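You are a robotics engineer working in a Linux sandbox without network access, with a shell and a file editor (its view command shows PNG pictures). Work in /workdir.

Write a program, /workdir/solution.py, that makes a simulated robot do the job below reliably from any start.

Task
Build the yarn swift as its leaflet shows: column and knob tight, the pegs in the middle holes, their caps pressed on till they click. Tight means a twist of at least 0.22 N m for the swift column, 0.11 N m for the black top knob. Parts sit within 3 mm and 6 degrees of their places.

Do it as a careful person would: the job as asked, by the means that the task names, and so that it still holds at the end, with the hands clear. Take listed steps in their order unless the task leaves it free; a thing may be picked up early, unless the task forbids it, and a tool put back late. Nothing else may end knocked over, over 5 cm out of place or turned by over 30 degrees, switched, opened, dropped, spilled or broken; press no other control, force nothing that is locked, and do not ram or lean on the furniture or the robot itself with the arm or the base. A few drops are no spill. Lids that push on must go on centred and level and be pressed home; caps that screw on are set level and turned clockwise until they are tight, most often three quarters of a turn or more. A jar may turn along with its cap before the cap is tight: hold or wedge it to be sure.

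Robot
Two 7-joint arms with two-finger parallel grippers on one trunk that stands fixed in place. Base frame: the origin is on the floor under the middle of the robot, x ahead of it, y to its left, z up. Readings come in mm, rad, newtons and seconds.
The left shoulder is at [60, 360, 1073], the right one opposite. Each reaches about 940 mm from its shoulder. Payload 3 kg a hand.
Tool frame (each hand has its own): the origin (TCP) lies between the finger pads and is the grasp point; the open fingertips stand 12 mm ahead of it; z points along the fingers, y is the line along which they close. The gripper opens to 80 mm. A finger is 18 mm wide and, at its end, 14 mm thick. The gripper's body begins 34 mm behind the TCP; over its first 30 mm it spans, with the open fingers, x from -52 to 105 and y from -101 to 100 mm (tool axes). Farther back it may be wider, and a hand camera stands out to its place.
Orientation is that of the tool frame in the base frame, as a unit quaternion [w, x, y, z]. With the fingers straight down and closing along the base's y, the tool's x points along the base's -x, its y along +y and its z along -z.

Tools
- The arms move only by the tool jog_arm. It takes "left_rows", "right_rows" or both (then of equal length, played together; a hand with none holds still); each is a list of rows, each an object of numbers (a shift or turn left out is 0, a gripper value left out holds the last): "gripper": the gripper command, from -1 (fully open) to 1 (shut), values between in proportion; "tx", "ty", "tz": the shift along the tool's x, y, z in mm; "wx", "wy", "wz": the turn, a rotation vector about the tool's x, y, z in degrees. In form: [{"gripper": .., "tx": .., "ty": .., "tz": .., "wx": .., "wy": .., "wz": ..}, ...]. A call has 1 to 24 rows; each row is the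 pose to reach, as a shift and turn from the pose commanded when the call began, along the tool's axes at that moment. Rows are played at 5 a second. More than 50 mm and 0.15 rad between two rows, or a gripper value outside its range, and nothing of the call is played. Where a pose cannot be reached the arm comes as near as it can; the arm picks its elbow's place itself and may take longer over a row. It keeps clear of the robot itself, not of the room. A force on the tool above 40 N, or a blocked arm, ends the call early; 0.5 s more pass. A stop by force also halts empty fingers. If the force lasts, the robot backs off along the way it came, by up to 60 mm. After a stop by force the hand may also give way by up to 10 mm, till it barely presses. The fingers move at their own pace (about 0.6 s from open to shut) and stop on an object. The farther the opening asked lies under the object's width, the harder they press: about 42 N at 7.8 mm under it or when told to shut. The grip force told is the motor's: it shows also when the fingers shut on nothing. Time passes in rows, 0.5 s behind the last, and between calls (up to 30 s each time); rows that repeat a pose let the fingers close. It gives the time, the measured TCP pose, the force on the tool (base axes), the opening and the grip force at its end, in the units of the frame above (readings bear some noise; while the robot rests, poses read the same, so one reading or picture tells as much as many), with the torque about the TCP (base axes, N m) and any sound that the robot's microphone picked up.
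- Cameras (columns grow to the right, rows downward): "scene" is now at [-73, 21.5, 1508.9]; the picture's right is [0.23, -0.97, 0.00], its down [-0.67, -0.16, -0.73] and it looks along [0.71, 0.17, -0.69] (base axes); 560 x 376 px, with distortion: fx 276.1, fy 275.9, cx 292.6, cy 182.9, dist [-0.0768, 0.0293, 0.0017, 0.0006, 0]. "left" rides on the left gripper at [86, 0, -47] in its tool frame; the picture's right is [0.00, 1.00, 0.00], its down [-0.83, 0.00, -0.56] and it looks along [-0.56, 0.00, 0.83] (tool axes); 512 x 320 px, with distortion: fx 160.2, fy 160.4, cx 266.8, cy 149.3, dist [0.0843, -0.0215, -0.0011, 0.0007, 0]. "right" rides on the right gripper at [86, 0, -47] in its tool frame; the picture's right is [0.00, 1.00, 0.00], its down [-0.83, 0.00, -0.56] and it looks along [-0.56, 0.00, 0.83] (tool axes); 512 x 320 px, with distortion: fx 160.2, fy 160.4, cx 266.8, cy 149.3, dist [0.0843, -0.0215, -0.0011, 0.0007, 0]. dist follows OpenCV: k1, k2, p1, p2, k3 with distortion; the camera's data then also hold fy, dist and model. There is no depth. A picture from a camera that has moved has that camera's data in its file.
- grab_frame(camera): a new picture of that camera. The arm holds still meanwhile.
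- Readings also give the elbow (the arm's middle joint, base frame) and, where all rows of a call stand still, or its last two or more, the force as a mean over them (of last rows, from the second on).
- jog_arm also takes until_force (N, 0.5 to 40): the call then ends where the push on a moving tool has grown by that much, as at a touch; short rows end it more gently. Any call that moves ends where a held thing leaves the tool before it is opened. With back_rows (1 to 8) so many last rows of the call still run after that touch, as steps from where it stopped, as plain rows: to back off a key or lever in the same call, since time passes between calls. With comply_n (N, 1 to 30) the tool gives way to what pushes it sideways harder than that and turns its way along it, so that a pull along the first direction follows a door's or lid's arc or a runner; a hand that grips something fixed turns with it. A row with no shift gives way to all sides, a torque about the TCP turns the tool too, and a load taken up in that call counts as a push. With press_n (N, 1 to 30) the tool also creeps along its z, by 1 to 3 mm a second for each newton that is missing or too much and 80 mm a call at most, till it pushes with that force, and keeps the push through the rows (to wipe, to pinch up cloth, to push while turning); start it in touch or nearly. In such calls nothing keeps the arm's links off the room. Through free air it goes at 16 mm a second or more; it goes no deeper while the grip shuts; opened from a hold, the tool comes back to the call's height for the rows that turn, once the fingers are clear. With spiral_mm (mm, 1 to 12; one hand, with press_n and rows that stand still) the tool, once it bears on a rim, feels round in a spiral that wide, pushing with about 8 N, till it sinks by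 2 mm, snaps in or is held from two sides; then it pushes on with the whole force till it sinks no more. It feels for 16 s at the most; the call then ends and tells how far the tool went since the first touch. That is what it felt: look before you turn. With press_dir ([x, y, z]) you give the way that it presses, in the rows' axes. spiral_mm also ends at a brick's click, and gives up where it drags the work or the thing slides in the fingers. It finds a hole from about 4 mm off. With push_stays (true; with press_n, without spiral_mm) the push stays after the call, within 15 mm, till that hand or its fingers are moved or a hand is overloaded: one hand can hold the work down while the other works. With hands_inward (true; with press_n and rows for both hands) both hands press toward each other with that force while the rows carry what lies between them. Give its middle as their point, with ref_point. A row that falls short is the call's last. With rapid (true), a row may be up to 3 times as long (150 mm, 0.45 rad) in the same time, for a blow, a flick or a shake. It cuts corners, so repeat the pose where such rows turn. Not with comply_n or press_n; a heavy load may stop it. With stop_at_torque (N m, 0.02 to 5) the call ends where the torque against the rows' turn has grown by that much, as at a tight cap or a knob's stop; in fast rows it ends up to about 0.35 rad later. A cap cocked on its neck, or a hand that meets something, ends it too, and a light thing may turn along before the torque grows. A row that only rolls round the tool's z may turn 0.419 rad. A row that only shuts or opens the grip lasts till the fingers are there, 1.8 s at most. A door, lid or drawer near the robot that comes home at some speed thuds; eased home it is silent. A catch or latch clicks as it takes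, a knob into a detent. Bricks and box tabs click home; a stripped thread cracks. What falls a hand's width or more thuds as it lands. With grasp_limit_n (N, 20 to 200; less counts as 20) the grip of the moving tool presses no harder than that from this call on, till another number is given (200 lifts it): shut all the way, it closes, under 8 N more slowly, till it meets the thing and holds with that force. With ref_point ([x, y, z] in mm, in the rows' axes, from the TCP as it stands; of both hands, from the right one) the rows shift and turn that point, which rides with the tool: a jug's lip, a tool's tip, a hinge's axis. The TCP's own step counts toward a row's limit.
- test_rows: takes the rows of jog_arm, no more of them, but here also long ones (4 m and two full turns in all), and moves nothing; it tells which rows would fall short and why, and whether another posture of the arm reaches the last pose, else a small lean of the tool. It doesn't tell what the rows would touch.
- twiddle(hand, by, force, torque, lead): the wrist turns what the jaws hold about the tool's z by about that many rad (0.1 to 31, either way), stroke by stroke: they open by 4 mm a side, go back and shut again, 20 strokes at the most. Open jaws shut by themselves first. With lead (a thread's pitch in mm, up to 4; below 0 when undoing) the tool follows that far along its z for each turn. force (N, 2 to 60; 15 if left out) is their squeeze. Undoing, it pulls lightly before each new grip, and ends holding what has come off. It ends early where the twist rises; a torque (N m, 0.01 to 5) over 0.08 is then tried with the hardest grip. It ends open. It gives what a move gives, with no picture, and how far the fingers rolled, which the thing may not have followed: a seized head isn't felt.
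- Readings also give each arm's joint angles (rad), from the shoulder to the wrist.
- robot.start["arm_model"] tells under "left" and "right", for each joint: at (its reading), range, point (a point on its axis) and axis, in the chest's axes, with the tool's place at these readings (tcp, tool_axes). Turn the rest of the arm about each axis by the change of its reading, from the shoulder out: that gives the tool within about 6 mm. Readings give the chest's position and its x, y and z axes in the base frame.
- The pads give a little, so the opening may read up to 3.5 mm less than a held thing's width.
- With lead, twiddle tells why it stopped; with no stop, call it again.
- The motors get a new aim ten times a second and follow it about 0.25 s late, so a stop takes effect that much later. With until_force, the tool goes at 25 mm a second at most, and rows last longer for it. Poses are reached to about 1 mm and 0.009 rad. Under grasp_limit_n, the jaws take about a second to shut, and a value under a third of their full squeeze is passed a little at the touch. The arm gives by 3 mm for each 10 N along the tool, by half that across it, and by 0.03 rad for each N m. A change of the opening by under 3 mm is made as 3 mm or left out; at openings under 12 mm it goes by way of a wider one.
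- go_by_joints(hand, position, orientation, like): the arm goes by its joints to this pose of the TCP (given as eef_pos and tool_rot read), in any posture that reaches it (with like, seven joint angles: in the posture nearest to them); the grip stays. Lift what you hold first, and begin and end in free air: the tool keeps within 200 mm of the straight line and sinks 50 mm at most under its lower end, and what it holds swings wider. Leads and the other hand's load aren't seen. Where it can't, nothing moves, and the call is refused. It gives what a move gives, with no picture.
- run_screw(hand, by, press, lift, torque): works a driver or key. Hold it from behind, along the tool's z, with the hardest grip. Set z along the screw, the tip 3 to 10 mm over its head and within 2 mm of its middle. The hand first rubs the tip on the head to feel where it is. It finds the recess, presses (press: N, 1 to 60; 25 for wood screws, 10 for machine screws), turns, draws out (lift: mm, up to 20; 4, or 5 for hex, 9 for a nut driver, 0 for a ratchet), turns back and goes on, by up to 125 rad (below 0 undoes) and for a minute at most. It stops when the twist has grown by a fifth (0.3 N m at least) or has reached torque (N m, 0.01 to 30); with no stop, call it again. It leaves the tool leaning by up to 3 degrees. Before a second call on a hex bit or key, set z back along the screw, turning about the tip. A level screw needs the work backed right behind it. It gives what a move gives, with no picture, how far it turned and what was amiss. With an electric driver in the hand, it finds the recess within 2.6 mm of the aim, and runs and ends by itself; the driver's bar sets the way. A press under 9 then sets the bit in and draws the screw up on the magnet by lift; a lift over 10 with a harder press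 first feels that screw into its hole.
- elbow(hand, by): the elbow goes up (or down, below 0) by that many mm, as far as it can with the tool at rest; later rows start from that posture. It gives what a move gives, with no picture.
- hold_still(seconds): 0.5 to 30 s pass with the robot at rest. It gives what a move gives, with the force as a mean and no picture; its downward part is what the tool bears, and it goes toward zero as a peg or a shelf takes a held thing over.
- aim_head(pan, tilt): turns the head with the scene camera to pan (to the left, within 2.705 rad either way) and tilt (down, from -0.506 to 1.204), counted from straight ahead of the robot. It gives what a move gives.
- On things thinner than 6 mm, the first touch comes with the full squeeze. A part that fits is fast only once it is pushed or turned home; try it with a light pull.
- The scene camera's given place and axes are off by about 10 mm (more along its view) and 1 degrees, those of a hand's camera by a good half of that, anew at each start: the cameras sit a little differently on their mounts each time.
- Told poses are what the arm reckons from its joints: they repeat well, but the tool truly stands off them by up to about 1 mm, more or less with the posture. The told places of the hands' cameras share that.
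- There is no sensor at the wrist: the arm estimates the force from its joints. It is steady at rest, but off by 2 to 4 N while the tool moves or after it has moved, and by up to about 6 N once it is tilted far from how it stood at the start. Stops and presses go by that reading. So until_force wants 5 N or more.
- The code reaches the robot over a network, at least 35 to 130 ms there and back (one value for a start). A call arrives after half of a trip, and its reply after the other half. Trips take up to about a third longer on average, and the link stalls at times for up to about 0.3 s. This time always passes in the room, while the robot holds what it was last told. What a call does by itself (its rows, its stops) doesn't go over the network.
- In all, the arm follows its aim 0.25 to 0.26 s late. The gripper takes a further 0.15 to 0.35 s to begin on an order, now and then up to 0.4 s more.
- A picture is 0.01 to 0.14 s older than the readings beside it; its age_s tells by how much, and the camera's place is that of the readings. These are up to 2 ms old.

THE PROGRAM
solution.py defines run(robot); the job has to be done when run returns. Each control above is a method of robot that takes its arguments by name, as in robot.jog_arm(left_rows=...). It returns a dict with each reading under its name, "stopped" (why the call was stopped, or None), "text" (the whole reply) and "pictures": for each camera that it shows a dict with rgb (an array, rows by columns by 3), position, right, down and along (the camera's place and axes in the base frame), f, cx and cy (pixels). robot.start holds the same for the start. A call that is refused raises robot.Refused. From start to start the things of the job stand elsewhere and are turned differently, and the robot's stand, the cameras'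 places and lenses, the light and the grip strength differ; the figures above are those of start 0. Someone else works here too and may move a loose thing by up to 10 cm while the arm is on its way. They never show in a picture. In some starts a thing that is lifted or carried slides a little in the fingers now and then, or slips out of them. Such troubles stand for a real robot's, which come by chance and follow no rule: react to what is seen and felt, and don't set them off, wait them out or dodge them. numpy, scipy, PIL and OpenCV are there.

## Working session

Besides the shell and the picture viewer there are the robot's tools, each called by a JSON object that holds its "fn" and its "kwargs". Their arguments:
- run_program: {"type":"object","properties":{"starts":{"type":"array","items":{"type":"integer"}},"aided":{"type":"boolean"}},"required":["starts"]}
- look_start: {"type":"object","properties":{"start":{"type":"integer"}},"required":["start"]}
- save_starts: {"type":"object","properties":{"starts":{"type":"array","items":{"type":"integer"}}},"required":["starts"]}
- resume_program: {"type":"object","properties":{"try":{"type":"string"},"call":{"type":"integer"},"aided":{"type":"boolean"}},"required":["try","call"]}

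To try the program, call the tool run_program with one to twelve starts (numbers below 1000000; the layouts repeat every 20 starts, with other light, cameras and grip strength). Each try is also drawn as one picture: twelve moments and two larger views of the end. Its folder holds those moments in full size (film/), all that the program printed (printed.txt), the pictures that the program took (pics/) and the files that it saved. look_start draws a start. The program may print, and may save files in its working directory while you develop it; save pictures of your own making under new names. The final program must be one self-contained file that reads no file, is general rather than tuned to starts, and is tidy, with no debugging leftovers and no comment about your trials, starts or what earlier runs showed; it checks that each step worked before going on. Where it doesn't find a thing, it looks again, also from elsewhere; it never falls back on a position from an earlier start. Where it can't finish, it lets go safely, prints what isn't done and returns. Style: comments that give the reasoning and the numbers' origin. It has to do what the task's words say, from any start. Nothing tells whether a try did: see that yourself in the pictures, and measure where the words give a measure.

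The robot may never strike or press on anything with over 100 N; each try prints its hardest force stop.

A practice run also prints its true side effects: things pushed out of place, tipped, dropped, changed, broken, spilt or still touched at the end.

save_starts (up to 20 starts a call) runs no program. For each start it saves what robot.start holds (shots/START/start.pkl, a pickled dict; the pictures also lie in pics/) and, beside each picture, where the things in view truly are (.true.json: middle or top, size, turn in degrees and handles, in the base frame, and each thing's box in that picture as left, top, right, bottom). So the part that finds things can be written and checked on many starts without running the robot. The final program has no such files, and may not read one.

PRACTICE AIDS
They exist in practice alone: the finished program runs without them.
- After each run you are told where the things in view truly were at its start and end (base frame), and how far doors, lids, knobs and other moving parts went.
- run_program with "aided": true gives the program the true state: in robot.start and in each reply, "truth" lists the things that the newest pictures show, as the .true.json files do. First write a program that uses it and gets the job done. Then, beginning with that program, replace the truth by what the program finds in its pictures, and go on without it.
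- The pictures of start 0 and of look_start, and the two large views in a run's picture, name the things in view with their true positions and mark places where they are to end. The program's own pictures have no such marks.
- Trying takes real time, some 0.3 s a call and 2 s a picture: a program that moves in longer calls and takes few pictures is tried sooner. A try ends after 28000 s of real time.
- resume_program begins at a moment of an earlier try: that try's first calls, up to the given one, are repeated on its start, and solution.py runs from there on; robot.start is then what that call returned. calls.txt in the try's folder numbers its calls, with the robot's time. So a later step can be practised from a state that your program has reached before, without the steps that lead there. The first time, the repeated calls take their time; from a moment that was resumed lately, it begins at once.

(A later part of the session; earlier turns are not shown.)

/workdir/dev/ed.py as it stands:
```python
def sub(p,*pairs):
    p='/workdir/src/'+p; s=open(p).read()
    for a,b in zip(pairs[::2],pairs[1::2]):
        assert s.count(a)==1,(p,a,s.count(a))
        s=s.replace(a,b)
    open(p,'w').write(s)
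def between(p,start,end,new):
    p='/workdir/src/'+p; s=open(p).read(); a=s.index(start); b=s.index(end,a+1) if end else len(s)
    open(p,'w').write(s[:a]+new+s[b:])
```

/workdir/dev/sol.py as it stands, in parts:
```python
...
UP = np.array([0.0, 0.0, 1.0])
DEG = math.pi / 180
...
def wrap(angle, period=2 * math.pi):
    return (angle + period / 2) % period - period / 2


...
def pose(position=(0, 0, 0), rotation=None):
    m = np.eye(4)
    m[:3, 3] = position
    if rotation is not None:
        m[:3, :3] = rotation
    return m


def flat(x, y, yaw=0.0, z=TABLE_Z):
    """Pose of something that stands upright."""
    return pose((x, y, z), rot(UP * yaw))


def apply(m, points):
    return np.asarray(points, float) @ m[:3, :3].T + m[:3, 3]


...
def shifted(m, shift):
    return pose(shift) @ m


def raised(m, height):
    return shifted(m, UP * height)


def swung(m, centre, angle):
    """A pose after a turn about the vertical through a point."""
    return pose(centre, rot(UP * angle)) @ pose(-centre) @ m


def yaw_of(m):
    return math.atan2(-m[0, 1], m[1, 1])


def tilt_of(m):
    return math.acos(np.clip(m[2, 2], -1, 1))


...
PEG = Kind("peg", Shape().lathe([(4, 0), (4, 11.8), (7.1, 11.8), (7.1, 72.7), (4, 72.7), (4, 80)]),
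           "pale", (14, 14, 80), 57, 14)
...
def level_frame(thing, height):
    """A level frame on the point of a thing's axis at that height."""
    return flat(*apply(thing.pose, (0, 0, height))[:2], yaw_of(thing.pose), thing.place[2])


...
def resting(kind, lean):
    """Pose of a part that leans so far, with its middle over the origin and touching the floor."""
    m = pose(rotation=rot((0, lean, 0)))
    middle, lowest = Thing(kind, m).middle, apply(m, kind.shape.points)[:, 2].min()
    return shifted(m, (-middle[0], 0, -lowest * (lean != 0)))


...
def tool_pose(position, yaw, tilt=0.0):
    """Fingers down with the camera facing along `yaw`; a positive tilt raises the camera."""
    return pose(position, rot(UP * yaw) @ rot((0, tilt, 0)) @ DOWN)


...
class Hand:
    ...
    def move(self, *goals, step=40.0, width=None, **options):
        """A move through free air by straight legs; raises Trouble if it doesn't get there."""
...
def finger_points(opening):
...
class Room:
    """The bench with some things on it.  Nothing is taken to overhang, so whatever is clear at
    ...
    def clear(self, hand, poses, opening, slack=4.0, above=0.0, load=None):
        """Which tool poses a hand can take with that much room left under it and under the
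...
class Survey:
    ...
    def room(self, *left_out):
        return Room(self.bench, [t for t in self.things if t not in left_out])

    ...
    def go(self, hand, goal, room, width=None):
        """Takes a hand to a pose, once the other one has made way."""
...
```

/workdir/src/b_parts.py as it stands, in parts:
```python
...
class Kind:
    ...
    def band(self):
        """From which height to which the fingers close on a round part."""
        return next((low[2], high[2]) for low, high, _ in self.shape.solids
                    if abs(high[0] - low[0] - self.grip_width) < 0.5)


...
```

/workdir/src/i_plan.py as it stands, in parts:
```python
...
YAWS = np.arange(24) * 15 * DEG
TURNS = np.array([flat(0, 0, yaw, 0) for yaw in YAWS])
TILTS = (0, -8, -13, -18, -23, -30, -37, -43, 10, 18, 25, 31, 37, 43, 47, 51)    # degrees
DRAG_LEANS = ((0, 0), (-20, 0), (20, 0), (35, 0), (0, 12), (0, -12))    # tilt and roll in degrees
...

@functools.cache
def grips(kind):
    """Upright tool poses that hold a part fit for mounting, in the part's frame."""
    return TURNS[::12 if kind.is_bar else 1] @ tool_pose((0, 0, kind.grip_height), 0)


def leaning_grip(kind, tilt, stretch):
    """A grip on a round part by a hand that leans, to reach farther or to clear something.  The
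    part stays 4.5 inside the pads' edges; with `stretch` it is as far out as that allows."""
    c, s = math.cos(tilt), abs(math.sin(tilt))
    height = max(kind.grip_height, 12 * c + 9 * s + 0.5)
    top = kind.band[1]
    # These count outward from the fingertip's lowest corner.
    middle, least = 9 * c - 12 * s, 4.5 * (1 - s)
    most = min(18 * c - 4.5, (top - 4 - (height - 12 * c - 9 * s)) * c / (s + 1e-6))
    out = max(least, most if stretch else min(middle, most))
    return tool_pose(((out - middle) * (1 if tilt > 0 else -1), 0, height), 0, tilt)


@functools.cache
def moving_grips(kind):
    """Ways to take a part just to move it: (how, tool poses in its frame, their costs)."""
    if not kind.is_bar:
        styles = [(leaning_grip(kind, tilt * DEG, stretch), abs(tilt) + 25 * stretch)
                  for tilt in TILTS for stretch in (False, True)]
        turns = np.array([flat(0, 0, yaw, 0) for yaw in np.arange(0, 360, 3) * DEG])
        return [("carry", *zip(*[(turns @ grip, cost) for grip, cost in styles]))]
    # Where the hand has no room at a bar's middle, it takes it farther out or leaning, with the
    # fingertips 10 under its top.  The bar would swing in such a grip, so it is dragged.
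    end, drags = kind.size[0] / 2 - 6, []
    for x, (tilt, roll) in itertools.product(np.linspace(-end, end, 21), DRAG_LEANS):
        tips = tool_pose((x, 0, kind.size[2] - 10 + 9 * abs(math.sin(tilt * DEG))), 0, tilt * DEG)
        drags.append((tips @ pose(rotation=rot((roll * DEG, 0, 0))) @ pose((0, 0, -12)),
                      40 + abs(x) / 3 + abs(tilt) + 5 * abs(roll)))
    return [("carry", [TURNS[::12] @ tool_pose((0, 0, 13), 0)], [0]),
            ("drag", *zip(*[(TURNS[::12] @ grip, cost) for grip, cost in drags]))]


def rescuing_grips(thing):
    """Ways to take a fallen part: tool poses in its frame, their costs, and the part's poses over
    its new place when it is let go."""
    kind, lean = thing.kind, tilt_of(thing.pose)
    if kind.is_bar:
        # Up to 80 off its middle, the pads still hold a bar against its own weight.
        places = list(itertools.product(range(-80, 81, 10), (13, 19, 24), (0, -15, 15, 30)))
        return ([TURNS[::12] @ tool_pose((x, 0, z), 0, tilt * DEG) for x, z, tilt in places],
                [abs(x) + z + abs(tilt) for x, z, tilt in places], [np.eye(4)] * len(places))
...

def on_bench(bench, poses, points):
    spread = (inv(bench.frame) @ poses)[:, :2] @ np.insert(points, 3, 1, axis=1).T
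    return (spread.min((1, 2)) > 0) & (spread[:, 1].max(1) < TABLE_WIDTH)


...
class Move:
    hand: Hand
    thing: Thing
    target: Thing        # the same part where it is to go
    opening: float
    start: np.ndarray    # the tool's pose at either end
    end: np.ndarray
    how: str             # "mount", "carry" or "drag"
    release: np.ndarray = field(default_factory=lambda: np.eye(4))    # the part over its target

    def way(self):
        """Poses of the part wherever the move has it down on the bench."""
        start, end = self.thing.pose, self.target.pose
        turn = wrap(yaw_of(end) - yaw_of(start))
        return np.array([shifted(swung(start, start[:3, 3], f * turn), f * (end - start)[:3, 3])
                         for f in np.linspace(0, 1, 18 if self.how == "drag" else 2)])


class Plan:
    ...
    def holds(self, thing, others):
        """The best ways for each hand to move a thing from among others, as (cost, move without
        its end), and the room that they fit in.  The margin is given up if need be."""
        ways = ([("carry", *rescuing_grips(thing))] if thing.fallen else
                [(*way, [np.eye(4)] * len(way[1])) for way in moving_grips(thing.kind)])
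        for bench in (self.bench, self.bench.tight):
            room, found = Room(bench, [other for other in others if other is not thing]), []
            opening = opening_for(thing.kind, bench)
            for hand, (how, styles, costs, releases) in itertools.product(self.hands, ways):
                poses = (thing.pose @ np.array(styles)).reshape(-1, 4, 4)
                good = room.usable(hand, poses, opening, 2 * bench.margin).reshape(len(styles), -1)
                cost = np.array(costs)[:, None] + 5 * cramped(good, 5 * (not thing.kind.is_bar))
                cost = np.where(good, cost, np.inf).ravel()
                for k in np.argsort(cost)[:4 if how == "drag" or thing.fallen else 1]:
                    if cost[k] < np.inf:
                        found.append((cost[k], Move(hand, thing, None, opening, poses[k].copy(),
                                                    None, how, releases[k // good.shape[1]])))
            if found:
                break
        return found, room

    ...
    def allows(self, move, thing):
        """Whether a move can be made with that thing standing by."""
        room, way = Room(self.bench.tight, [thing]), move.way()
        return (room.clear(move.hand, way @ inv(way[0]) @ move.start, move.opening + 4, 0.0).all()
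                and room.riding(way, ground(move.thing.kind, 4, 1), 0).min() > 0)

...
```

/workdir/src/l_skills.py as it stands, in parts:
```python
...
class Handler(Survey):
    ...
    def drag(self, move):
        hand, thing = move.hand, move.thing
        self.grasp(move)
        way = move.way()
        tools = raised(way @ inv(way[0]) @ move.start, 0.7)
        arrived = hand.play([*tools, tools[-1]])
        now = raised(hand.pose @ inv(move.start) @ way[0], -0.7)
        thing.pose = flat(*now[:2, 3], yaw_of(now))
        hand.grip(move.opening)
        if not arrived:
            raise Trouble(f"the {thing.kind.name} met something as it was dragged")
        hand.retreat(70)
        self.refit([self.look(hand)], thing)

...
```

```bash
cd /workdir; cat src/g_arm.py src/h_room.py
```

```text
# ---------------------------------------------------------------------------- the arms

DOWN = np.diag([-1.0, 1.0, -1.0])
# From the arm model: shoulder to elbow, elbow to wrist, wrist to the tool's axis, along that
# axis to the TCP, and the angle between the elbow-wrist line and the forearm's own axis.
UPPER_ARM, FOREARM, WRIST_OFFSET, TOOL_LENGTH, FOREARM_KINK = 326.6, 392.8, 88.0, 207.0, 0.211
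ROLL_MIDDLE, ROLL_HALF_RANGE = -0.785, 2.862
ROW_TURN, ROW_ROLL = 0.14, 0.40    # just under jog_arm's limits for one row


def tool_pose(position, yaw, tilt=0.0):
    """Fingers down with the camera facing along `yaw`; a positive tilt raises the camera."""
    return pose(position, rot(UP * yaw) @ rot((0, tilt, 0)) @ DOWN)


def yaw_and_lean(m):
    """A tool's orientation as a turn about the vertical and then a lean (rotation vector)."""
    axis = cross(-UP, m[:3, 2])
    lean = unit(axis) * math.atan2(np.linalg.norm(axis), -m[2, 2])
    level = rot(-lean) @ m[:3, :3]
    return math.atan2(-level[1, 0], -level[0, 0]), lean


@dataclass
class Posture:
    wrist: np.ndarray
    elbow: np.ndarray
    wrist_axis: np.ndarray
    slack: np.ndarray    # how far the arm is from being stretched
    bend: np.ndarray
    roll: np.ndarray     # from the middle of the last joint's range

    def possible(self, slack):
        """Whether the joints keep within their ranges, which for the bend is -0.58 to 3.12."""
        return ((self.slack > slack) & (self.slack < 480) & (self.bend > -0.52) & (self.bend < 2.8)
                & (np.abs(self.roll) < ROLL_HALF_RANGE - 0.2))


class Hand:
    """One arm: what it can reach, its readings and its elementary moves."""

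    def __init__(self, robot, name):
        self.robot, self.name = robot, name
        self.side = 1 if name == "left" else -1
        self.shoulder = np.array([60.0, 360.0 * self.side, 1073.0])
        self.mount = NOMINAL_MOUNT.copy()
        self.load = None               # the part that it holds, posed in the tool's frame
        self.mishaps = []              # the tool's poses in moves that went wrong
        self.clicks = 0                # how many it has heard
        self.read(robot.start)
        self.aim = self.pose.copy()    # the commanded pose, from which jog_arm's rows count

    def posture(self, poses):
        """Wrist and elbow places, the wrist's axis, its bend and the last joint's roll, with
        the elbow up."""
        x, z = poses[..., :3, 0], poses[..., :3, 2]
        flange = poses[..., :3, 3] - TOOL_LENGTH * z - self.shoulder
        offset = in_plane = unit(cross(z, cross(UP, unit(flange * (1, 1, 0)))))
        for _ in range(3):
            wrist = flange - WRIST_OFFSET * offset
            span, along = np.linalg.norm(wrist, axis=-1, keepdims=True), unit(wrist)
            up = unit(UP - along[..., 2:] * along)
            angle = np.arccos(np.clip((FOREARM ** 2 + span ** 2 - UPPER_ARM ** 2)
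                                      / (2 * FOREARM * span), -1, 1))
            axis = np.cos(angle + FOREARM_KINK) * along - np.sin(angle + FOREARM_KINK) * up
            across = axis - dot(axis, z) * z
            sign = np.where(dot(across, in_plane) < 0, -1, 1)
            offset = unit(sign * across + 0.1 * in_plane)
        elbow = wrist - FOREARM * (np.cos(angle) * along - np.sin(angle) * up)
        bend = sign * np.arccos(np.clip(dot(axis, z), -1, 1))
        roll = self.side * np.arctan2(dot(cross(offset, x), z), -dot(offset, x))
        return Posture(wrist + self.shoulder, elbow + self.shoulder, cross(offset, z),
                       UPPER_ARM + FOREARM - span[..., 0], bend[..., 0],
                       wrap(roll[..., 0] - ROLL_MIDDLE))

    def suits(self, poses):
        """Which poses are fit to be planned: the last joint of a leaning hand winds on as it is
        lifted, and a pose that went wrong twice is not tried again."""
        good = np.abs(self.posture(raised(poses, 170)).roll) < ROLL_HALF_RANGE - 0.22
        near = [(np.linalg.norm(poses[:, :3, 3] - m[:3, 3], axis=1) < 8)
                & (np.einsum("nij,ij->n", poses[:, :3, :3], m[:3, :3]) > 2.9) for m in self.mishaps]
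        return good & (sum(near) < 2)

    def bearing(self, point):
        return math.atan2(point[1] - self.shoulder[1], point[0] - self.shoulder[0])

    def between(self, start, end, step, step_turn=ROW_TURN):
        """Poses along a straight move that eases in and out.  The hand turns the way round
        that its last joint allows."""
        (yaw, lean), (end_yaw, end_lean) = yaw_and_lean(start), yaw_and_lean(end)
        rolls = self.posture(np.array([start, end])).roll
        expected = (self.side * (rolls[1] - rolls[0])
                    + wrap(self.bearing(end[:3, 3]) - self.bearing(start[:3, 3])))
        turn = expected + wrap(end_yaw - yaw - expected)
        shift = end[:3, 3] - start[:3, 3]
        rows = max(np.linalg.norm(shift) / step,
                   math.hypot(turn, np.linalg.norm(end_lean - lean)) / step_turn)
        steps = [1.0] if rows <= 0.5 else [0.5] + [1.0] * math.ceil(rows - 1) + [0.5]
        return [pose(start[:3, 3] + f * shift,
                     rot(lean + f * (end_lean - lean)) @ rot(UP * (yaw + f * turn)) @ DOWN)
                for f in np.cumsum(steps) / sum(steps)]

    def read(self, reply):
        w, *xyz = reply[self.name + "_tool_rot"]
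        self.pose = pose(reply[self.name + "_eef_pos"], Rotation.from_quat([*xyz, w]).as_matrix())
        self.opening = reply[self.name + "_opening"]
        self.force = np.array(reply[self.name + "_ft_force"], float)
        self.twist = reply[self.name + "_wrist_torque"][2]
        self.elbow = np.array(reply[self.name + "_elbow"], float)
        self.stopped, sounds = reply["stopped"], reply["text"].partition("heard:")[2]
        self.clicks += "snap" in sounds or "click" in sounds

    def send(self, rows, **options):
        self.read(self.robot.jog_arm(**{self.name + "_rows": rows}, **options))

    def play(self, poses, width=None, **options):
        """Goes through the poses; False if the robot stopped on the way."""
        while poses:
            # 21 rows keep the turn of one call under half a revolution.
            batch, poses = poses[:21], poses[21:]
            rows = []
            for step in inv(self.aim) @ np.array(batch):
                values = [*step[:3, 3], *rotvec(step) / DEG]
                rows.append(dict(zip(("tx", "ty", "tz", "wx", "wy", "wz"), map(float, values))))
            if width is not None:
                rows[0]["gripper"] = 1 - width / 40
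            self.send(rows, **options)
            self.aim = self.pose.copy() if self.stopped else batch[-1]
            if self.stopped:
                return False
        return True

    def error(self, goal):
        """Distance from a pose, with a degree counted as a millimetre."""
        off = inv(goal) @ self.pose
        return max(np.linalg.norm(off[:3, 3]), np.linalg.norm(rotvec(off)) / DEG)

    def move(self, *goals, step=40.0, width=None, **options):
        """A move through free air by straight legs; raises Trouble if it doesn't get there."""
        poses = []
        for start, end in zip((self.aim, *goals), goals):
            # The arm lags behind its aim; a row's rest at each corner keeps it from cutting across.
            if not np.allclose(start, end, atol=1e-3) or not poses:
                poses += poses[-1:] + self.between(start, end, step)
        for _ in range(3):
            if not self.play(poses, width, **options):
                raise Trouble(f"the {self.name} hand was stopped: {self.stopped}")
            if self.error(goals[-1]) < 2.0:
                # The arm rests within half a millimetre of its aim, either way, so leaning the
                # reckoned aim toward the readings averages both the scatter and the drift out.
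                off = inv(self.aim) @ self.pose
                self.aim = self.aim @ pose(0.3 * off[:3, 3], rot(0.3 * rotvec(off)))
                return
            self.aim = self.pose.copy()
            poses = self.between(self.aim, goals[-1], min(step, 15.0))
            poses.append(poses[-1])
        raise Trouble(f"the {self.name} hand fell short by {self.error(goals[-1]):.0f} mm")

    def glide(self, goal, step, **options):
        """A slow, straight move that may end against something."""
        return self.play(self.between(self.aim, goal, step) + [goal], **options)

    def retreat(self, height):
        """Goes up as well as it can, wherever a trouble has left it."""
        self.glide(drawn_in(self, raised(self.aim, height)), 12)
        if self.error(self.aim) > 2:
            self.aim = self.pose.copy()

    def lag(self):
        """How far the hand is held up over its aim."""
        return self.pose[2, 3] - self.aim[2, 3]

    def roll(self, angle, advance=0.0, step=ROW_ROLL):
        """Turns about the tool's axis (clockwise from above) and advances along it."""
        count = max(math.ceil(abs(angle) / step), 1)
        self.send([{"wz": angle / DEG * k / count, "tz": advance * k / count}
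                   for k in range(1, count + 1)])
        self.aim = self.aim @ pose((0, 0, advance), rot(UP * angle))
        if self.stopped:
            self.aim = self.pose.copy()
            raise Trouble(f"the {self.name} hand was stopped: {self.stopped}")

    def roll_to(self, goal):
        """Goes to an upright pose that differs from the present one mostly by a roll."""
        rolls = self.posture(np.array([self.aim, goal])).roll
        self.roll(self.side * (rolls[0] - rolls[1]))
        self.move(goal, step=5)

    def press(self, force, depth):
        """Sinks by small steps till it pushes that hard or hears a click; False if it sinks by
        more than `depth` instead.  The arm gives 0.3 mm per N or more."""
        free, floor, clicks = self.force[2], self.pose[2, 3] - depth, self.clicks
        for _ in range(20):
            missing = force - (self.force[2] - free)
            if missing < 2 or self.clicks > clicks:
                return True
            step = np.clip(0.3 * missing, 1, 2.5)
            if self.pose[2, 3] < floor or not self.glide(raised(self.aim, -step), 6):
                break
        return False

    def mean_twist(self, step, count):
        """Rolls on by steps and averages the torque: each move leaves its reading off anew, by
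        about 0.1 N m."""
        twists = []
        for _ in range(count):
            self.roll(step)
            twists.append(self.twist)
        return float(np.mean(twists))

    def raise_elbow(self):
        """The arm lets its elbow wander; reach and clearances are reckoned with it up."""
        if math.dist(self.elbow, self.posture(self.pose).elbow) > 55:
            self.read(self.robot.elbow(hand=self.name, by=200))

    def holds(self, kind):
        """The pads give, so a held part reads up to 3.5 mm narrower than it is."""
        return -4 < self.opening - kind.grip_width < 2

    def keeps_load(self):
        """Whether the load is still there, if only by its thinnest end, which is 6 wide."""
        return self.load is not None and 3 < self.opening < self.load.kind.grip_width + 6

    def check_load(self):
        if not self.keeps_load():
            raise Trouble(f"the {self.load.kind.name} slipped out of the fingers")

    def load_points(self):
        """Points over its load's bottom and top, in the tool's frame."""
        if self.load is None:
            return None
        kind = self.load.kind
        return apply(self.load.pose, np.vstack([ground(kind, 0, z) for z in (0, kind.size[2])]))

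    def grip(self, width=0.0, limit=200.0):
        self.send([{"gripper": 1 - width / 40}], grasp_limit_n=limit)

    def look(self):
        return View(self.robot.grab_frame(camera=self.name)["pictures"][self.name], self)


# ---------------------------------------------------------------------------- keeping clear

# Points on the gripper in the tool's frame: palm, its far corners, the plug on one side, and
# the camera with its bracket on the other.  The wrist and forearm are taken as balls.
BODY_POINTS = np.vstack([box_points((-21, -7, 7, 21), np.linspace(-101, 101, 17), (-34,)),
                         box_points((-24, 24), np.linspace(-101, 101, 13), (-70, -105)),
                         box_points((-30, 30), (60, 93), (-145,)),
                         box_points((-53, -38), (-16, 0, 16), (-45, -77)),
                         box_points((36, 52), (-12, 0, 12), (-55,)),
                         box_points((66, 80, 95, 110), (-15, 0, 15), (-31, -68))])
FINGER_GAP, BODY_GAP, BALL = 1.5, 5.0, 53.0    # the least that is kept; a ball's radius is 50
# The next table holds another kit.  Its nearest tall parts (x, y, radius; up to 115 high) and its
# leaflet, measured in the bench's frame:
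NEXT_KIT = ((107, 727, 20), (197, 714, 20), (278, 724, 13))
NEXT_LEAFLET = pose((306, 946, 0), rot((0, 7 * DEG, 0)))
CELL, MAP_X, MAP_Y = 2.5, (-250.0, 600.0), (-350.0, 950.0)


@functools.lru_cache
def finger_points(opening):
    half = opening / 2
    one = np.vstack([box_points((-9, -3, 3, 9), (half, half + 7, half + 14), (12,)),
                     box_points((-10, 0, 10), (half, half + 16), (0, -8)),
                     box_points((-11, 0, 11), (half + 22,), (-16,)),
                     box_points((-11, 0, 11), (half + 27,), (-26,))])
    return np.vstack([one, one * (1, -1, 1)])


class Bench:
    """The bench with what stands fixed round it, as height maps for fingers, body and balls:
    each obstacle is widened by the gap to be kept, plus a margin."""

    def __init__(self, frame, leaflet, margin):
        self.frame, self.leaflet, self.margin = frame, leaflet, margin
        grid = plane_grid(np.eye(4), MAP_X, MAP_Y, CELL)
        x, y = grid[..., 0], grid[..., 1]
        self.maps = np.zeros((3, *x.shape), np.float32)
        for height, gap in zip(self.maps, np.add((FINGER_GAP, BODY_GAP, BALL), 2 * margin)):
            height[y > TABLE_WIDTH + 20 - gap] = 30
            height[y > TABLE_WIDTH + 85 - gap] = 70
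            for post_x, post_y, radius in NEXT_KIT:
                height[np.hypot(x - post_x, y - post_y) < radius + gap] = 120
            for sheet in (inv(frame) @ leaflet.pose, NEXT_LEAFLET):
                local = apply(inv(flat(*sheet[:2, 3], yaw_of(sheet), 0)), grid)
                beside = np.maximum(np.abs(local[..., 1]) - LEAFLET.size[1] / 2, 0)
                back = local[..., 0] + 2 + np.sqrt(np.maximum(gap ** 2 - beside ** 2, 0))
                face = np.minimum(back / math.tan(max(tilt_of(sheet) - DEG, DEG)), 310)
                np.maximum(height, face * (beside < gap), out=height)
            height[x > TABLE_DEPTH + 5 - gap] = 2000    # the wall
        self.maps[2] += BALL

    def tight(self):
        return Bench(self.frame, self.leaflet, 0.0)


@functools.lru_cache(maxsize=200)
def relief(kind, pose_bytes, margin):
    """The three height maps of a part at a pose in the bench's frame, and the window of the
    bench's maps that they belong in."""
    pieces, m = [], np.frombuffer(pose_bytes).reshape(4, 4)
    for low, high, is_round in kind.shape.solids:
        corners = apply(m, box_points(*zip(low, high)))
        upright = is_round and tilt_of(m) < 0.2
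        outline = corners.mean(0, keepdims=True) if upright else corners
        pieces.append((corners[:, 2].max(), (outline[:, :2] - (MAP_X[0], MAP_Y[0])) / CELL,
                       upright * (high[0] - low[0]) / 2 + margin))
    spread, pad = np.vstack([outline for _, outline, _ in pieces]), (BALL + margin + 20) / CELL
    size = np.diff([MAP_X, MAP_Y])[:, 0] / CELL
    first = np.clip(spread.min(0) - pad, 0, size - 1).astype(int)
    last = np.clip(spread.max(0) + pad, 1, size).astype(int)
    maps = np.zeros((3, *(last - first)), np.float32)
    # A ball's underside is followed in steps.
    rings = (0, 18, 30, 39, 46, 50, BALL)
    ball = [(outer, math.sqrt(BALL ** 2 - inner ** 2)) for inner, outer in zip(rings, rings[1:])]
    for height, steps in zip(maps, ([(FINGER_GAP, 0)], [(BODY_GAP, 0)], ball)):
        grown = [(top + up, outline, (radius + gap) / CELL)
                 for top, outline, radius in pieces for gap, up in steps]
        for top, outline, radius in sorted(grown, key=lambda piece: piece[0]):
            cells = ((outline - first)[:, ::-1] * 16).astype(np.int32)
            if len(cells) == 1:
                cv2.circle(height, cells[0].tolist(), int(radius * 16), top, -1, shift=4)
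            else:
                hull = cv2.convexHull(cells)
                cv2.fillConvexPoly(height, hull, top, shift=4)
                cv2.polylines(height, [hull], True, top, max(round(2 * radius), 1), shift=4)
    return maps, (slice(None), *map(slice, first, last))


class Room:
    """The bench with some things on it.  Nothing is taken to overhang, so whatever is clear at
    a pose is also clear all the way up from it."""

    def __init__(self, bench, things, berth=0.0):
        self.bench, self.things = bench, things
        self.into, self.maps = inv(bench.frame), bench.maps.copy()
        for thing in things:
            maps, window = relief(thing.kind, (self.into @ thing.pose).tobytes(),
                                  bench.margin + berth)
            np.maximum(self.maps[window], maps, out=self.maps[window])

    def headroom(self, points, layer):
        """Least height of each row of points (in the bench's frame) over what is under them."""
        height = self.maps[layer]
        i, j = ((points[..., k] * (1 / CELL) + (0.5 - low / CELL)).astype(np.int32).clip(0, n - 1)
                for k, low, n in zip((0, 1), (MAP_X[0], MAP_Y[0]), height.shape))
        return (points[..., 2] - height.take(i * height.shape[1] + j)).min(-1)

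    def riding(self, poses, points, layer):
        """The same for points that ride on each of some poses."""
        m = (self.into @ poses)[:, :3].astype(np.float32)
        spread = m.reshape(-1, 4) @ np.vstack([points.T, np.ones(len(points))]).astype(np.float32)
        return self.headroom(spread.reshape(-1, 3, len(points)).transpose(0, 2, 1), layer)

    def clear(self, hand, poses, opening, slack=4.0, above=0.0, load=None):
        """Which tool poses a hand can take with that much room left under it and under the
        points of its load."""
        arm = hand.posture(poses)
        good = arm.possible(slack)
        # The wrist's housing and the forearm's bridge stand out to the arm's left.
        back = unit(arm.elbow - arm.wrist)
        balls = [arm.wrist + a * arm.wrist_axis + b * back
                 for a, b in ((-10, 0), (30, 0), (75, 0), (60, 80), (60, 160), (0, 260))]
        balls += [poses[:, :3, 3] - z * poses[:, :3, 2] for z in (160, 210, 260)]
        good &= self.headroom(apply(self.into, np.stack(balls, 1)), 2) > above
        for points, layer, least in ((finger_points(opening), 0, above),
                                     (BODY_POINTS, 1, above + 5), (load, 1, above)):
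            if points is not None and good.any():
                good[good] = self.riding(poses[good], points, layer) > least
        return good

    def usable(self, hand, poses, opening, slack=4.0):
        """Which poses are clear and also fit to be planned."""
        good = self.clear(hand, poses, opening, slack)
        good[good] = hand.suits(poses[good])
        return good

    def best(self, hand, poses, opening, cost=0.0):
        """The usable pose among a round of turns that is farthest from blocked ones, or None."""
        good = self.usable(hand, poses, opening)
        if not good.any():
            return None
        cost = cost + cramped(good, 2) + 0.2 * np.abs(hand.posture(poses).roll)
        return poses[np.argmin(np.where(good, cost, np.inf))]

    def route(self, hand, goal, opening):
        """Corners of a way for the hand: up, across as low as is clear, and down.  The arm strays
        a little at speed, so whatever stands within 20 mm of the way is passed over.  If the
        leaflet or the arm's reach forbids a straight way, it bends toward the front of the
        bench; so it does, without the margin, to get into a tight corner."""
        start, load = hand.aim, hand.load_points()
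        levels = max(min(start[2, 3], goal[2, 3]), TABLE_Z + 50) + np.arange(0, 330, 22)
        front = -self.bench.frame[:3, 0]
        for bench, backs in ((self.bench, (0, 50, 100, 160, 240)), (self.bench.tight, (100, 50))):
            room = Room(bench, self.things, 20.0)
            for back, level in itertools.product(backs, levels):
                ends = [drawn_in(hand, raised(m, max(level - m[2, 3], 0))) for m in (start, goal)]
                bends = [shifted(m, back * front) for m in ends]
                for used in (bends, bends[:1], bends[1:]) if back else [[]]:
                    corners = [ends[0], *used, ends[1]]
                    way = [m for leg in zip(corners, corners[1:])
                           for m in hand.between(*leg, 12, 0.07)]
                    if room.clear(hand, np.array(ends[:1] + way), opening, 2.0, 18.0, load).all():
                        return corners + [goal]
        raise Trouble(f"no clear way for the {hand.name} hand")


def cramped(good, span):
    """For each pose of a round of turns, how near the blocked ones are."""
    return sum(~np.roll(good, k, -1) / abs(k) for k in range(-span, span + 1) if k)


def drawn_in(hand, m, slack=5.0):
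    """The pose, pulled toward the shoulder as far as it takes to reach it."""
    for _ in range(3):
        short = max(slack - hand.posture(m).slack, 0)
        m = shifted(m, -1.05 * short * heading(hand.bearing(m[:3, 3])))
    return m
```

```bash
cd /workdir; cat src/k_survey.py; cat dev/t_plan.py dev/pl.sh dev/t_run.py; ls runs | tail -24; df -h /workdir | tail -1
```

```text
# ---------------------------------------------------------------------------- the survey

BARS = [CROSS_FOOT, STUDDED_FOOT, PALE_ARM, DARK_ARM]
SMALL_PARTS = [COLUMN, KNOB, RING, WASHER, CAP, CAP, CAP, CAP]
KIT = [*BARS, *SMALL_PARTS, RACK, PEG, PEG, PEG, PEG]
# Where each hand looks from, in the bench's frame: x, y, height and the camera's heading.
OVERVIEWS = {"left": ((90, 540, 230, 0), (110, 300, 230, 0), (260, 440, 180, 0)),
             "right": ((90, 230, 230, 0), (130, 20, 200, 0), (310, 60, 160, 10 * DEG))}
UNSEEN = Kind("anything", Shape().bar(TABLE_DEPTH, TABLE_WIDTH, 95), None,
              (TABLE_DEPTH, TABLE_WIDTH, 95), 0, 0)


def parking(hand):
    """Beside the body, clear of the bench, of the other arm and of the head's view."""
    return tool_pose((360, 470 * hand.side, 1040), 0)


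class Survey:
    """Finds the bench, calibrates the hands' cameras and finds every part."""

    def __init__(self, robot):
        self.robot = robot
        self.hands = [Hand(robot, name) for name in HANDS]
        self.bench, self.things = None, []
        self.busy = None    # the hand that is over the bench

    def scene(self):
        return [self.bench.leaflet, *self.things]

    def room(self, *left_out):
        return Room(self.bench, [t for t in self.things if t not in left_out])

    def unseen_room(self):
        """The room as it must be taken while any part may stand anywhere."""
        middle = self.bench.frame @ pose((TABLE_DEPTH / 2, TABLE_WIDTH / 2, 0))
        return Room(self.bench, self.things + [Thing(UNSEEN, middle)])

    def busy_first(self):
        return sorted(self.hands, key=lambda hand: hand is not self.busy)

    def hand_for(self, place):
        """The busy hand if it reaches a place with ease, else the one that reaches it better."""
        return max(self.busy_first(),
                   key=lambda hand: min(hand.posture(tool_pose(place, 0)).slack, 40))

    def go(self, hand, goal, room, width=None):
        """Takes a hand to a pose, once the other one has made way."""
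        if self.busy not in (None, hand):
            self.park(room)
        self.busy = hand
        first, *corners = room.route(hand, goal, max(hand.opening, width or 0))
        # The fingers only move once they are clear of everything.
        if math.dist(first[:3, 3], hand.aim[:3, 3]) > 1:
            hand.move(first)
        hand.raise_elbow()
        hand.move(*corners, width=width)

    def park(self, room):
        if self.busy is not None:
            self.go(self.busy, parking(self.busy), room)
            self.busy = None

    def look(self, hand):
        return hand.look().balance(self.bench)

    def look_from(self, hand, x, y, height, yaw):
        """A picture from as near to this place as the hand can get; none if it can't."""
        room = self.unseen_room()
        goal = tool_pose(apply(self.bench.frame, (x, y, height)), yaw + yaw_of(self.bench.frame))
        goal = drawn_in(hand, goal, 25.0)
        for back, up in sorted(itertools.product((0, 30, 60, 100), (0, 35, 70, 105)), key=sum):
            m = shifted(goal, up * UP - back * self.bench.frame[:3, 0])
            if room.clear(hand, m[None], 80, above=18.0)[0]:
                self.go(hand, m, room, 80)
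                return [self.look(hand)]
        return []

    def look_near(self, place, hand=None):
        """Close pictures of a place from all round, as far as the wrist turns."""
        hand = hand or self.hand_for(place)
        x, y, _ = apply(inv(self.bench.frame), place)
        bearing = hand.bearing(place) - yaw_of(self.bench.frame)
        return [view for turn in (90, 0, -90, -180)
                for view in self.look_from(hand, x, y, 130, bearing + hand.side * turn * DEG)]

    def overview(self, hand):
        return [view for place in OVERVIEWS[hand.name] for view in self.look_from(hand, *place)]

    def more_views(self):
        """Rounds of further pictures, each from a new side; the first round is empty."""
        yield []
        for yaw in (0, 80 * DEG, -80 * DEG):
            yield [view for y in (70, 330, 590) for x in (270, 120) for view in self.look_from(
                self.hand_for(apply(self.bench.frame, (x, y, 0))), x, y, 150, yaw)]

    def missing(self, kinds):
        kinds = list(kinds)
        for thing in self.things:
            if thing.kind in kinds:
                kinds.remove(thing.kind)
        return kinds

    def find_bench(self):
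        start = self.robot.start
        views = [View(start["pictures"][hand.name], Hand(self.robot, hand.name))
                 for hand in self.hands]
        for hand in self.hands:
            hand.move(parking(hand), step=45.0)
        pan, tilt = start["head pan, tilt"]
        for turn in (0.0, 0.3, -0.3):
            if turn:
                self.robot.aim_head(pan=pan + turn, tilt=tilt)
            views.append(View(self.robot.grab_frame(camera="scene")["pictures"]["scene"]))
            score, frame = likeliest_bench(views)
            if score > 3:
                break
        # Until the cameras are calibrated, the bench may be 30 mm off and the leaflet upright.
        self.bench = Bench(frame, leaflet_on(frame, 3 * DEG), 15.0)

    def calibrate(self, hand):
        """Fits the camera's mount.  As the wrist turns, a wrong mount makes the bars seem to
        move, and at a wrong height they seem too long or too short."""
        views, bars = self.overview(hand), []
        for kind in BARS:
            bars += [guess for guess in guesses(views, self.bench, kind, 3)
                     if not any(overlaps(guess, other) for other in bars)][:1]
        if not bars:
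            raise Trouble("no bar of the swift shows on the bench")
        groups, scene = [[bar] for bar in bars], self.scene()
        adjust(views, groups, scene, 2 * LYING_FLAT, reaches=(8, 5))
        views += self.look_near(apply(self.bench.frame, (170, 330 + 90 * hand.side, 0)), hand)
        adjust(views, groups, scene, 2 * LYING_FLAT, hand, (20, 14, 10, 7, 5, 3))
        return views

    def fit_bench(self, views):
        top, leaflet = Thing(BENCH, self.bench.frame), leaflet_on(self.bench.frame, 11 * DEG)
        scene = [leaflet, *self.things]
        adjust(views, [[top, leaflet]], scene, np.array([20, 20, 0, 0, 0, 3 * DEG]),
               reaches=(12, 8, 5, 3))
        adjust(views, [[leaflet]], scene, np.array([5, 8, 0, 0, 5 * DEG, DEG]),
               reaches=(12, 8, 5, 3, 2))
        adjust(views, [[top]], scene, LYING_FLAT)
        self.bench = Bench(top.pose, leaflet, 2.0)

    def find_parts(self, views):
        self.things += find(views, self.bench, self.missing(BARS), self.scene())
        if self.missing([RACK]):
            self.things += find_rack(views, self.bench, self.scene())
        self.things += find(views, self.bench, self.missing(SMALL_PARTS), self.scene())

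    def survey(self):
        self.things, self.busy, views = [], None, []
        self.find_bench()
        for hand in self.hands:
            views += self.calibrate(hand)
            self.fit_bench(views)
        for more in self.more_views():
            views += more
            self.find_parts(views)
            if not self.missing(KIT):
                break
        else:
            raise Trouble(f"the {self.missing(KIT)[0].name} is nowhere to be seen")
        for hand in self.hands:
            own = [view for view in views if view.hand is hand]
            groups = [[thing] for thing in self.things if thing.kind is not RACK]
            adjust(own, groups, self.scene(), LYING_FLAT / 3, hand)
from t_sv import *
from t_b2 import O
import os
class R0:
    def __init__(s,d): s.start=d
def layout(s):
    f=f'lay{s%20}.pkl'
    if not os.path.exists(f):
        d=glob.glob(f'/workdir/runs/*_start{120+s%20}')[-1]; L=pickle.load(open(d+'/log.pkl','rb')); o=O[s%20]; fr=flat(*o[:2],o[2]*DEG)
        T=[t for t in true_things(*[x[2].get('truth') for x in L[::-1]]) if (inv(fr)@t.pose)[1,3]<680]
        pickle.dump((fr,[(t.kind.name,t.pose) for t in T],{k:v for k,v in L[0][2].items() if k!='pictures'}),open(f,'wb'))
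    fr,T,st=pickle.load(open(f,'rb')); T=[Thing(K[n],p) for n,p in T]
    P=np.array([t.place for t in T if t.kind is PEG])
    return Bench(fr,leaflet_on(fr,13*DEG),2.0),[Hand(R0(st),h) for h in HANDS],[rack_of(T)],T
def show(B,m):
    f=lambda p:'%d,%d'%tuple((inv(B.frame)@p)[:2,3])
    if m.how=='mount': return m.hand.name[0].upper()
    return '[%s %s %s t%d %s>%s]'%(m.hand.name[0],m.how,m.thing.kind.name[:5],round(180-tilt_of(m.start)/DEG),f(m.thing.pose),f(m.target.pose))
CL={'orange':(230,120,30),'pale':(240,220,150),'brown':(120,60,40),'white':(255,255,255),'black':(0,0,0),'brass':(200,170,0),'green':(0,170,0),None:(220,220,220)}
def picture(B,things,site=None,moves=(),k=.55):
    im=np.full((int(560*k),int(720*k),3),110,np.uint8); P=lambda p:tuple(((np.array([695,510])-apply(inv(B.frame),p)[[1,0]])*k).astype(int).tolist())
    cv2.rectangle(im,P(apply(B.frame,(0,0,0))),P(apply(B.frame,(500,670,0))),(150,150,150),-1)
    def dr(t,th):
        l,w,_=t.kind.size
        if t.kind.is_bar or t.kind is LEAFLET:
            c=np.array([P(apply(t.pose,(a*l/2,b*w/2,0))) for a,b in((1,1),(1,-1),(-1,-1),(-1,1))]); cv2.fillConvexPoly(im,c,CL[t.kind.colour]) if th<0 else cv2.polylines(im,[c],True,CL[t.kind.colour],1)
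        else: cv2.circle(im,P(t.place),int(w/2*k),CL[t.kind.colour],th)
    for t in [B.leaflet]+things: dr(t,-1)
    if site is not None:
        for t in seats_at(site):
            if t.kind.is_bar: dr(t,1)
    for m in moves:
        if m.how!='mount': dr(m.target,1); cv2.line(im,P(m.thing.place),P(m.target.place),(255,0,0) if m.hand.name=='left' else (0,0,255),1)
    return im
if __name__=='__main__':
  for s in map(int,sys.argv[1:]):
    B,hands,fixed,T=layout(s); t0=time.time(); site=choose_site(B,hands,fixed,T); t1=time.time()-t0; moves=[]
    if site is None: print(s,len(T),'NO SITE %.0fs'%t1,flush=True)
    else:
        moves=Plan(B,hands,fixed,T,seats_at(site)).rehearse(20); r=inv(B.frame)@site
        print(s,'%.0fs'%t1,'site %d,%d,%d'%(*r[:2,3],round(yaw_of(r)/DEG)),''.join(show(B,m) for m in moves),flush=True)
    im=picture(B,fixed+T,site,moves); cv2.putText(im,str(s),(5,20),0,.6,(255,255,0),2); cv2.imwrite(f'/workdir/view/p{s:02d}.png',im[...,::-1])
export OMP_NUM_THREADS=1; (timeout 540 python3 t_plan.py 0 2 4 6 8 10 12 14 16 18 > /tmp/a.txt 2>&1 &  timeout 540 python3 t_plan.py 1 3 5 7 9 11 13 15 17 19 > /tmp/b.txt 2>&1; wait); cat /tmp/a.txt /tmp/b.txt | sort -n | sed 's/ carry / /g; s/ t0 / /g'; python3 mont.py /workdir/view/a.png 5 1 0 ../view/p[01]?.png
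from drive import *
import glob,builtins
print=builtins.print
def rundir(s): return sorted(glob.glob(f'/workdir/runs/*{s}*'))[-1]
def state(s,n='fail'): return undump(rundir(s)+f'/state_{n}.pkl')[0]
def entries(s):
    f=open(rundir(s)+'/log.pkl','rb')
    while True:
        try: yield pickle.load(f)
        except EOFError: return
def views(s,B,ns):
    out=[]
    for tag,c,d,last in entries(s):
        if tag in ns:
            h=H(c).read(last); h.mount=B.hands[HANDS.index(c)].mount; v=View(d['pictures'][c],h).balance(B.bench); v.truth=d.get('truth'); v.n=tag; out.append(v)
    return out
def piclist(s): return [(t,c) for t,c,_,_ in entries(s)]
035_start173
036_start162
036_start168
036_start171
036_start172
036_start174
036_start175
036_start176
036_start177
036_start178
036_start179
037_start104
037_start111
037_start119
038_start162
038_start168
038_start171
038_start172
038_start174
038_start175
038_start176
038_start177
038_start178
038_start179
/dev/vda        252G  9.9G   72G  13% /
```

```bash
cd /workdir; for d in runs/03[5-8]_start*; do grep -E "slipped out|left the|DROP" $d/out.txt | cut -c1-150 | sed "s|^|${d##*/} |" | head -4; done; cat dev/t_ld.py | head -30
```

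```text
035_start164      !#281 stopped in row 4: the held thing left the tool; the commanded pose is now the  ['stopped in row 4: the held thing left the tool; '] z 32 op
035_start164 #281 TROUBLE the left hand was stopped: stopped in row 4: the held thing left the tool;  @ ['mount', 'take', 'move']
035_start164      !#335 stopped in row 7: the held thing left the tool; the commanded pose is now the  ['stopped in row 7: the held thing left the tool; '] z 142 o
035_start164 #335 TROUBLE the left hand was stopped: stopped in row 7: the held thing left the tool;  @ ['mount', 'insert', 'line_up', 'move']
035_start170      !#82 stopped in row 4: the held thing left the tool; the commanded pose is now the  ['stopped in row 4: the held thing left the tool; '] z 73 op 
035_start170 #82 TROUBLE the left hand was stopped: stopped in row 4: the held thing left the tool;  @ ['carry', 'set_down', 'go', 'move']
036_start168      !#176 stopped in row 7: the held thing left the tool; the commanded pose is now the  ['stopped in row 7: the held t'] z 51 op 0.0
036_start168 #176 TROUBLE Trouble('the left hand was stopped: stopped in row 7: the held thing left the tool; ') @ ['make', 'mount', 'set_down', 'go', 'move']
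036_start168 Trouble: the left hand was stopped: stopped in row 7: the held thing left the tool; .
036_start174      !#93 stopped in row 5: the held thing left the tool; the commanded pose is now the ['heard: thud', 'stopped in row 5: the held '] z 182 op 0.0
036_start174 #93 TROUBLE Trouble('the right hand was stopped: stopped in row 5: the held thing left the tool; ') @ ['make', 'carry', 'set_down', 'go', 'move']
036_start174 Trouble: the right hand was stopped: stopped in row 5: the held thing left the tool; .
038_start178      !#375 stopped in row 5: the held thing left the tool; the commanded pose is now the  ['stopped in row 5: the held t'] z 182 op 0.0
038_start178 #375 TROUBLE Trouble('the left hand was stopped: stopped in row 5: the held thing left the tool; ') @ ['make', 'mount', 'insert', 'line_up', 'go', 'mo
038_start178 Trouble: the left hand was stopped: stopped in row 5: the held thing left the tool; .
import re,glob,sys,collections,numpy as np
G={'studd':15,'cross':25,'colum':58,'white':12.7,'pale':12.7,'dark':22,'brass':12.5,'black':22,'peg':57,'green':13}
R=collections.defaultdict(list); S=[]; A=collections.defaultdict(list)
for f in sorted(glob.glob('/workdir/runs/%s_*/out.txt'%sys.argv[1])):
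    first=None
    for l in open(f):
        if l.startswith('#') and ' t=' in l: first=None; kind=None
        m=re.match(r'   load (\w+) +d\[(\S+) (\S+) (\S+)\].*in hand \[(\S+) (\S+) (\S+)\] (\S+)\*',l)
        if m:
            k=kind=m[1]; dx,dy,dz,x,y,z,e=map(float,m.groups()[1:])
            if first is None: first=(z,dz); continue
            est=z-first[0]; err=-(dz-first[1]); R[k].append(err)
            if abs(est)>1 or abs(err)>2.2: S.append('%s %s est %.1f true %.1f e%.2f'%(f.split('/')[-2][-3:],k,est,est-err,e))
        m=re.match(r'   aim error \(tool xy\) \[(\S+) (\S+)\]',l)
        if m: A[kind].append((float(m[1]),float(m[2])))
for k,v in R.items(): print(k,len(v),np.percentile(v,[0,5,50,95,100]).round(1),'| aim',len(A[k]),A[k] and (np.mean(A[k],0).round(1),np.std(A[k],0).round(1),np.abs(A[k]).max(0)))
print('; '.join(S))
```

```bash
cd /workdir/dev; cp -r ../src src_038b; cat > /tmp/e1.py <<'EOF'
from ed import *
between('i_plan.py','def rescuing_grips(thing):','def on_bench(','''@functools.cache
def tumbled_grips(kind, lean):
    """Ways to take a round part that lies on its side or upside down.  It is righted by a hand
    that is tilted one way to take it and the other way to let it go.  Close to the bench there
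    is room for only some 60 degrees of that; a low part rights itself from there, or drops on
    its side if it was upside down.  Where there is no room at all, it is first shifted."""
    low, high, rest = kind.band[0] + 4, kind.band[1] - 4, resting(kind, lean)
    limits = np.multiply((-45, 80) if kind.size[2] > 50 else (-15, 47), DEG)
    rightings, shifts = [], []
    for z, tilt, turn in itertools.product({high, low, min(max(kind.grip_height, low), high)},
                                           np.multiply(TILTS, DEG),
                                           range(24) if lean == math.pi else (0, 12)):
        corner = np.array([-9 * np.sign(tilt), 0, 12])    # the fingertip's lowest one
        sunk = -apply(tool_pose((0, 0, 0), 0, tilt), corner)[2]
        share = max(1 - (apply(rest, z * UP)[2] - 1) / sunk, 0)
        inner = wrap(tilt + (lean if turn == 12 else -lean))
        grip = tool_pose(z * UP, YAWS[turn], inner) @ pose(-share * corner)
        cost, left = abs(tilt) / DEG + abs(z - kind.grip_height), np.clip(inner, *limits) - inner
        shifts.append((grip[None], cost, rest))
        if abs(left) <= (0 if kind is PEG else lean - 57 * DEG):
            release = resting(kind, left) @ flat(0, 0, -YAWS[turn], 0)
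            tips = apply(release @ grip, finger_points(kind.grip_width))[:, 2].min()
            rightings.append((grip[None], cost + 3 * abs(left) / DEG,
                              raised(release, max(1 - tips, 0))))
    return [(how, *zip(*ways)) for how, ways in (("carry", rightings), ("shift", shifts)) if ways]


def ways_to_move(thing):
    """As moving_grips, however a thing lies, and with its poses over the place where it goes."""
    kind, lean = thing.kind, tilt_of(thing.pose)
    if not kind.is_bar and lean > 45 * DEG:
        return tumbled_grips(kind, lean)
    ways = moving_grips(kind)
    if kind.is_bar and thing.fallen:
        # Up to 80 off its middle, the pads still hold a bar against its own weight.
        places = list(itertools.product(range(-80, 81, 10), (13, 19, 24), (0, -15, 15, 30)))
        ways = [("carry", [TURNS[::12] @ tool_pose((x, 0, z), 0, t * DEG) for x, z, t in places],
                 np.abs(places).sum(1))]
    return [(*way, [np.eye(4)] * len(way[1])) for way in ways]


''')
sub('i_plan.py',
'''    for x, (tilt, roll) in itertools.product(np.linspace(-end, end, 21), DRAG_LEANS):
''','''    places = [x for x in np.linspace(-end, end, 21) if abs(x) > 22]    # clear of the notch
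    for x, (tilt, roll) in itertools.product(places, DRAG_LEANS):
''',
'''    how: str             # "mount", "carry" or "drag"
''','''    how: str             # "mount", "carry", "shift", "drag" or, for the whole swift, "lift"
''',
'''        """Poses of the part wherever the move has it down on the bench."""
        start, end = self.thing.pose, self.target.pose
        turn = wrap(yaw_of(end) - yaw_of(start))
        return np.array([shifted(swung(start, start[:3, 3], f * turn), f * (end - start)[:3, 3])
                         for f in np.linspace(0, 1, 18 if self.how == "drag" else 2)])
''','''        """Poses of the part and of the tool wherever the move has them down at the bench."""
        start, end = self.thing.pose, self.target.pose
        if self.how != "drag":
            return np.array([level_frame(self.target, 0)]), np.array([self.start, self.end])
        turn = wrap(yaw_of(end) - yaw_of(start))
        way = np.array([shifted(swung(start, start[:3, 3], f * turn), f * (end - start)[:3, 3])
                        for f in np.linspace(0, 1, 18)])
        return way, way @ inv(start) @ self.start
''',
'''        ways = ([("carry", *rescuing_grips(thing))] if thing.fallen else
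                [(*way, [np.eye(4)] * len(way[1])) for way in moving_grips(thing.kind)])
        for bench in''','''        ways = ways_to_move(thing)
        for bench in''',
'''        room, way = Room(self.bench.tight, [thing]), move.way()
        return (room.clear(move.hand, way @ inv(way[0]) @ move.start, move.opening + 4, 0.0).all()
''','''        room, (way, tools) = Room(self.bench.tight, [thing]), move.way()
        return (room.clear(move.hand, tools, move.opening + 4, 0.0).all()
''')
sub('l_skills.py','''        way = move.way()
        tools = raised(way @ inv(way[0]) @ move.start, 0.7)
''','''        tools = raised(move.way()[1], 0.7)
''','''@ inv(move.start) @ way[0], -0.7)''','''@ inv(move.start) @ thing.pose, -0.7)''')
EOF
PYTHONDONTWRITEBYTECODE=1 python3 - < /tmp/e1.py; cat vt.py | head -40; cat rec.py
```

```text
# vision test helpers
import sys,time,pickle
sys.path.insert(0,'/workdir/dev')
from sol import *
np.set_printoptions(precision=2,suppress=True,linewidth=170)
KN={'studded':STUDDED_FOOT,'cross':CROSS_FOOT,'white':RING,'brass':WASHER,'pale':PALE_ARM,'dark':DARK_ARM,'skein':PEG,'swift':COLUMN,'black':KNOB,'green':CAP}
class H:
    def __init__(s,name): s.name=name; s.mount=NOMINAL_MOUNT.copy(); s.load=None
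    def read(s,d):
        h=s.name; q=d[h+'_tool_rot']; s.pose=pose(d[h+'_eef_pos'],Rotation.from_quat([*q[1:],q[0]]).as_matrix()); s.opening=d[h+'_opening']; return s
def load(f):
    Hs={h:H(h) for h in HANDS}; V=[]; S=[]
    for tag,c,d,last in pickle.load(open(f,'rb')):
        if tag=='start':
            S=[View(d['pictures']['scene'])]+[View(d['pictures'][h],Hs[h].read(d)) for h in HANDS]; S[0].truth=d.get('truth'); continue
        v=View(d['pictures'][c],None if c=='scene' else Hs[c].read(last)); v.tag=tag; v.truth=d.get('truth'); V.append(v)
    return Hs,S,V
def true_things(*truths):
    out=[]
    for T in truths:
        for t in T or []:
            k=KN.get(t['name'].split()[0])
            if k is None: continue
            p=flat(*t['centre'][:2],t['yaw']*DEG,t['foot_top_z'][0])
            if not any(o.kind is k and apart(o.pose,p)<6 for o in out): out.append(Thing(k,p))
    return out
def rack_of(things):
    P=np.array([t.place for t in things if t.kind is PEG]); d=P[P[:,0].argmax()]-P[P[:,0].argmin()]
    return Thing(RACK,flat(*P.mean(0)[:2],math.atan2(d[1],d[0])))
def draw(v,things,scene=None,k=3,box=None):
    im=cv2.resize(v.rgb.clip(0,255).astype(np.uint8),None,fx=k,fy=k,interpolation=cv2.INTER_CUBIC)
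    for t in things:
        o=Outline(v,t,scene or things)
        for p,n in zip(o.uv,o.normal):
            q=((p+.5)*k-.5).round().astype(int); im[q[1],q[0]]=(0,255,255)
            if k>4: cv2.circle(im,tuple(q.tolist()),1,(0,255,255),-1); r=(q+n*4).round().astype(int); cv2.circle(im,tuple(r.tolist()),0,(255,0,255),-1)
    return im
def save(name,ims,cols):
    h=max(i.shape[0] for i in ims); w=max(i.shape[1] for i in ims); W=np.zeros((h*-(-len(ims)//cols),w*cols,3),np.uint8)
    for k,i in enumerate(ims): W[k//cols*h:k//cols*h+i.shape[0],k%cols*w:k%cols*w+i.shape[1]]=i
# recording wrapper around the robot (dev only)
import pickle,time,builtins,cv2
class Rec:
    def __init__(s,robot):
        s._r=robot; s.start=robot.start; s.last=robot.start; s.Refused=robot.Refused; s.n=0; s.truth=[]; s.all={}; s.f=open('log.pkl','wb')
    def __getattr__(s,n):
        def f(**k):
            d=getattr(s._r,n)(**k); s.n+=1
            if n=='grab_frame':
                pickle.dump((s.n,k['camera'],dict(d),{a:b for a,b in s.last.items() if a!='pictures'}),s.f); s.f.flush(); s.truth=d.get('truth') or []
                for i,t in enumerate(s.truth): s.all[t['name']]=t
            else: s.last=d
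            return d
        return f
```

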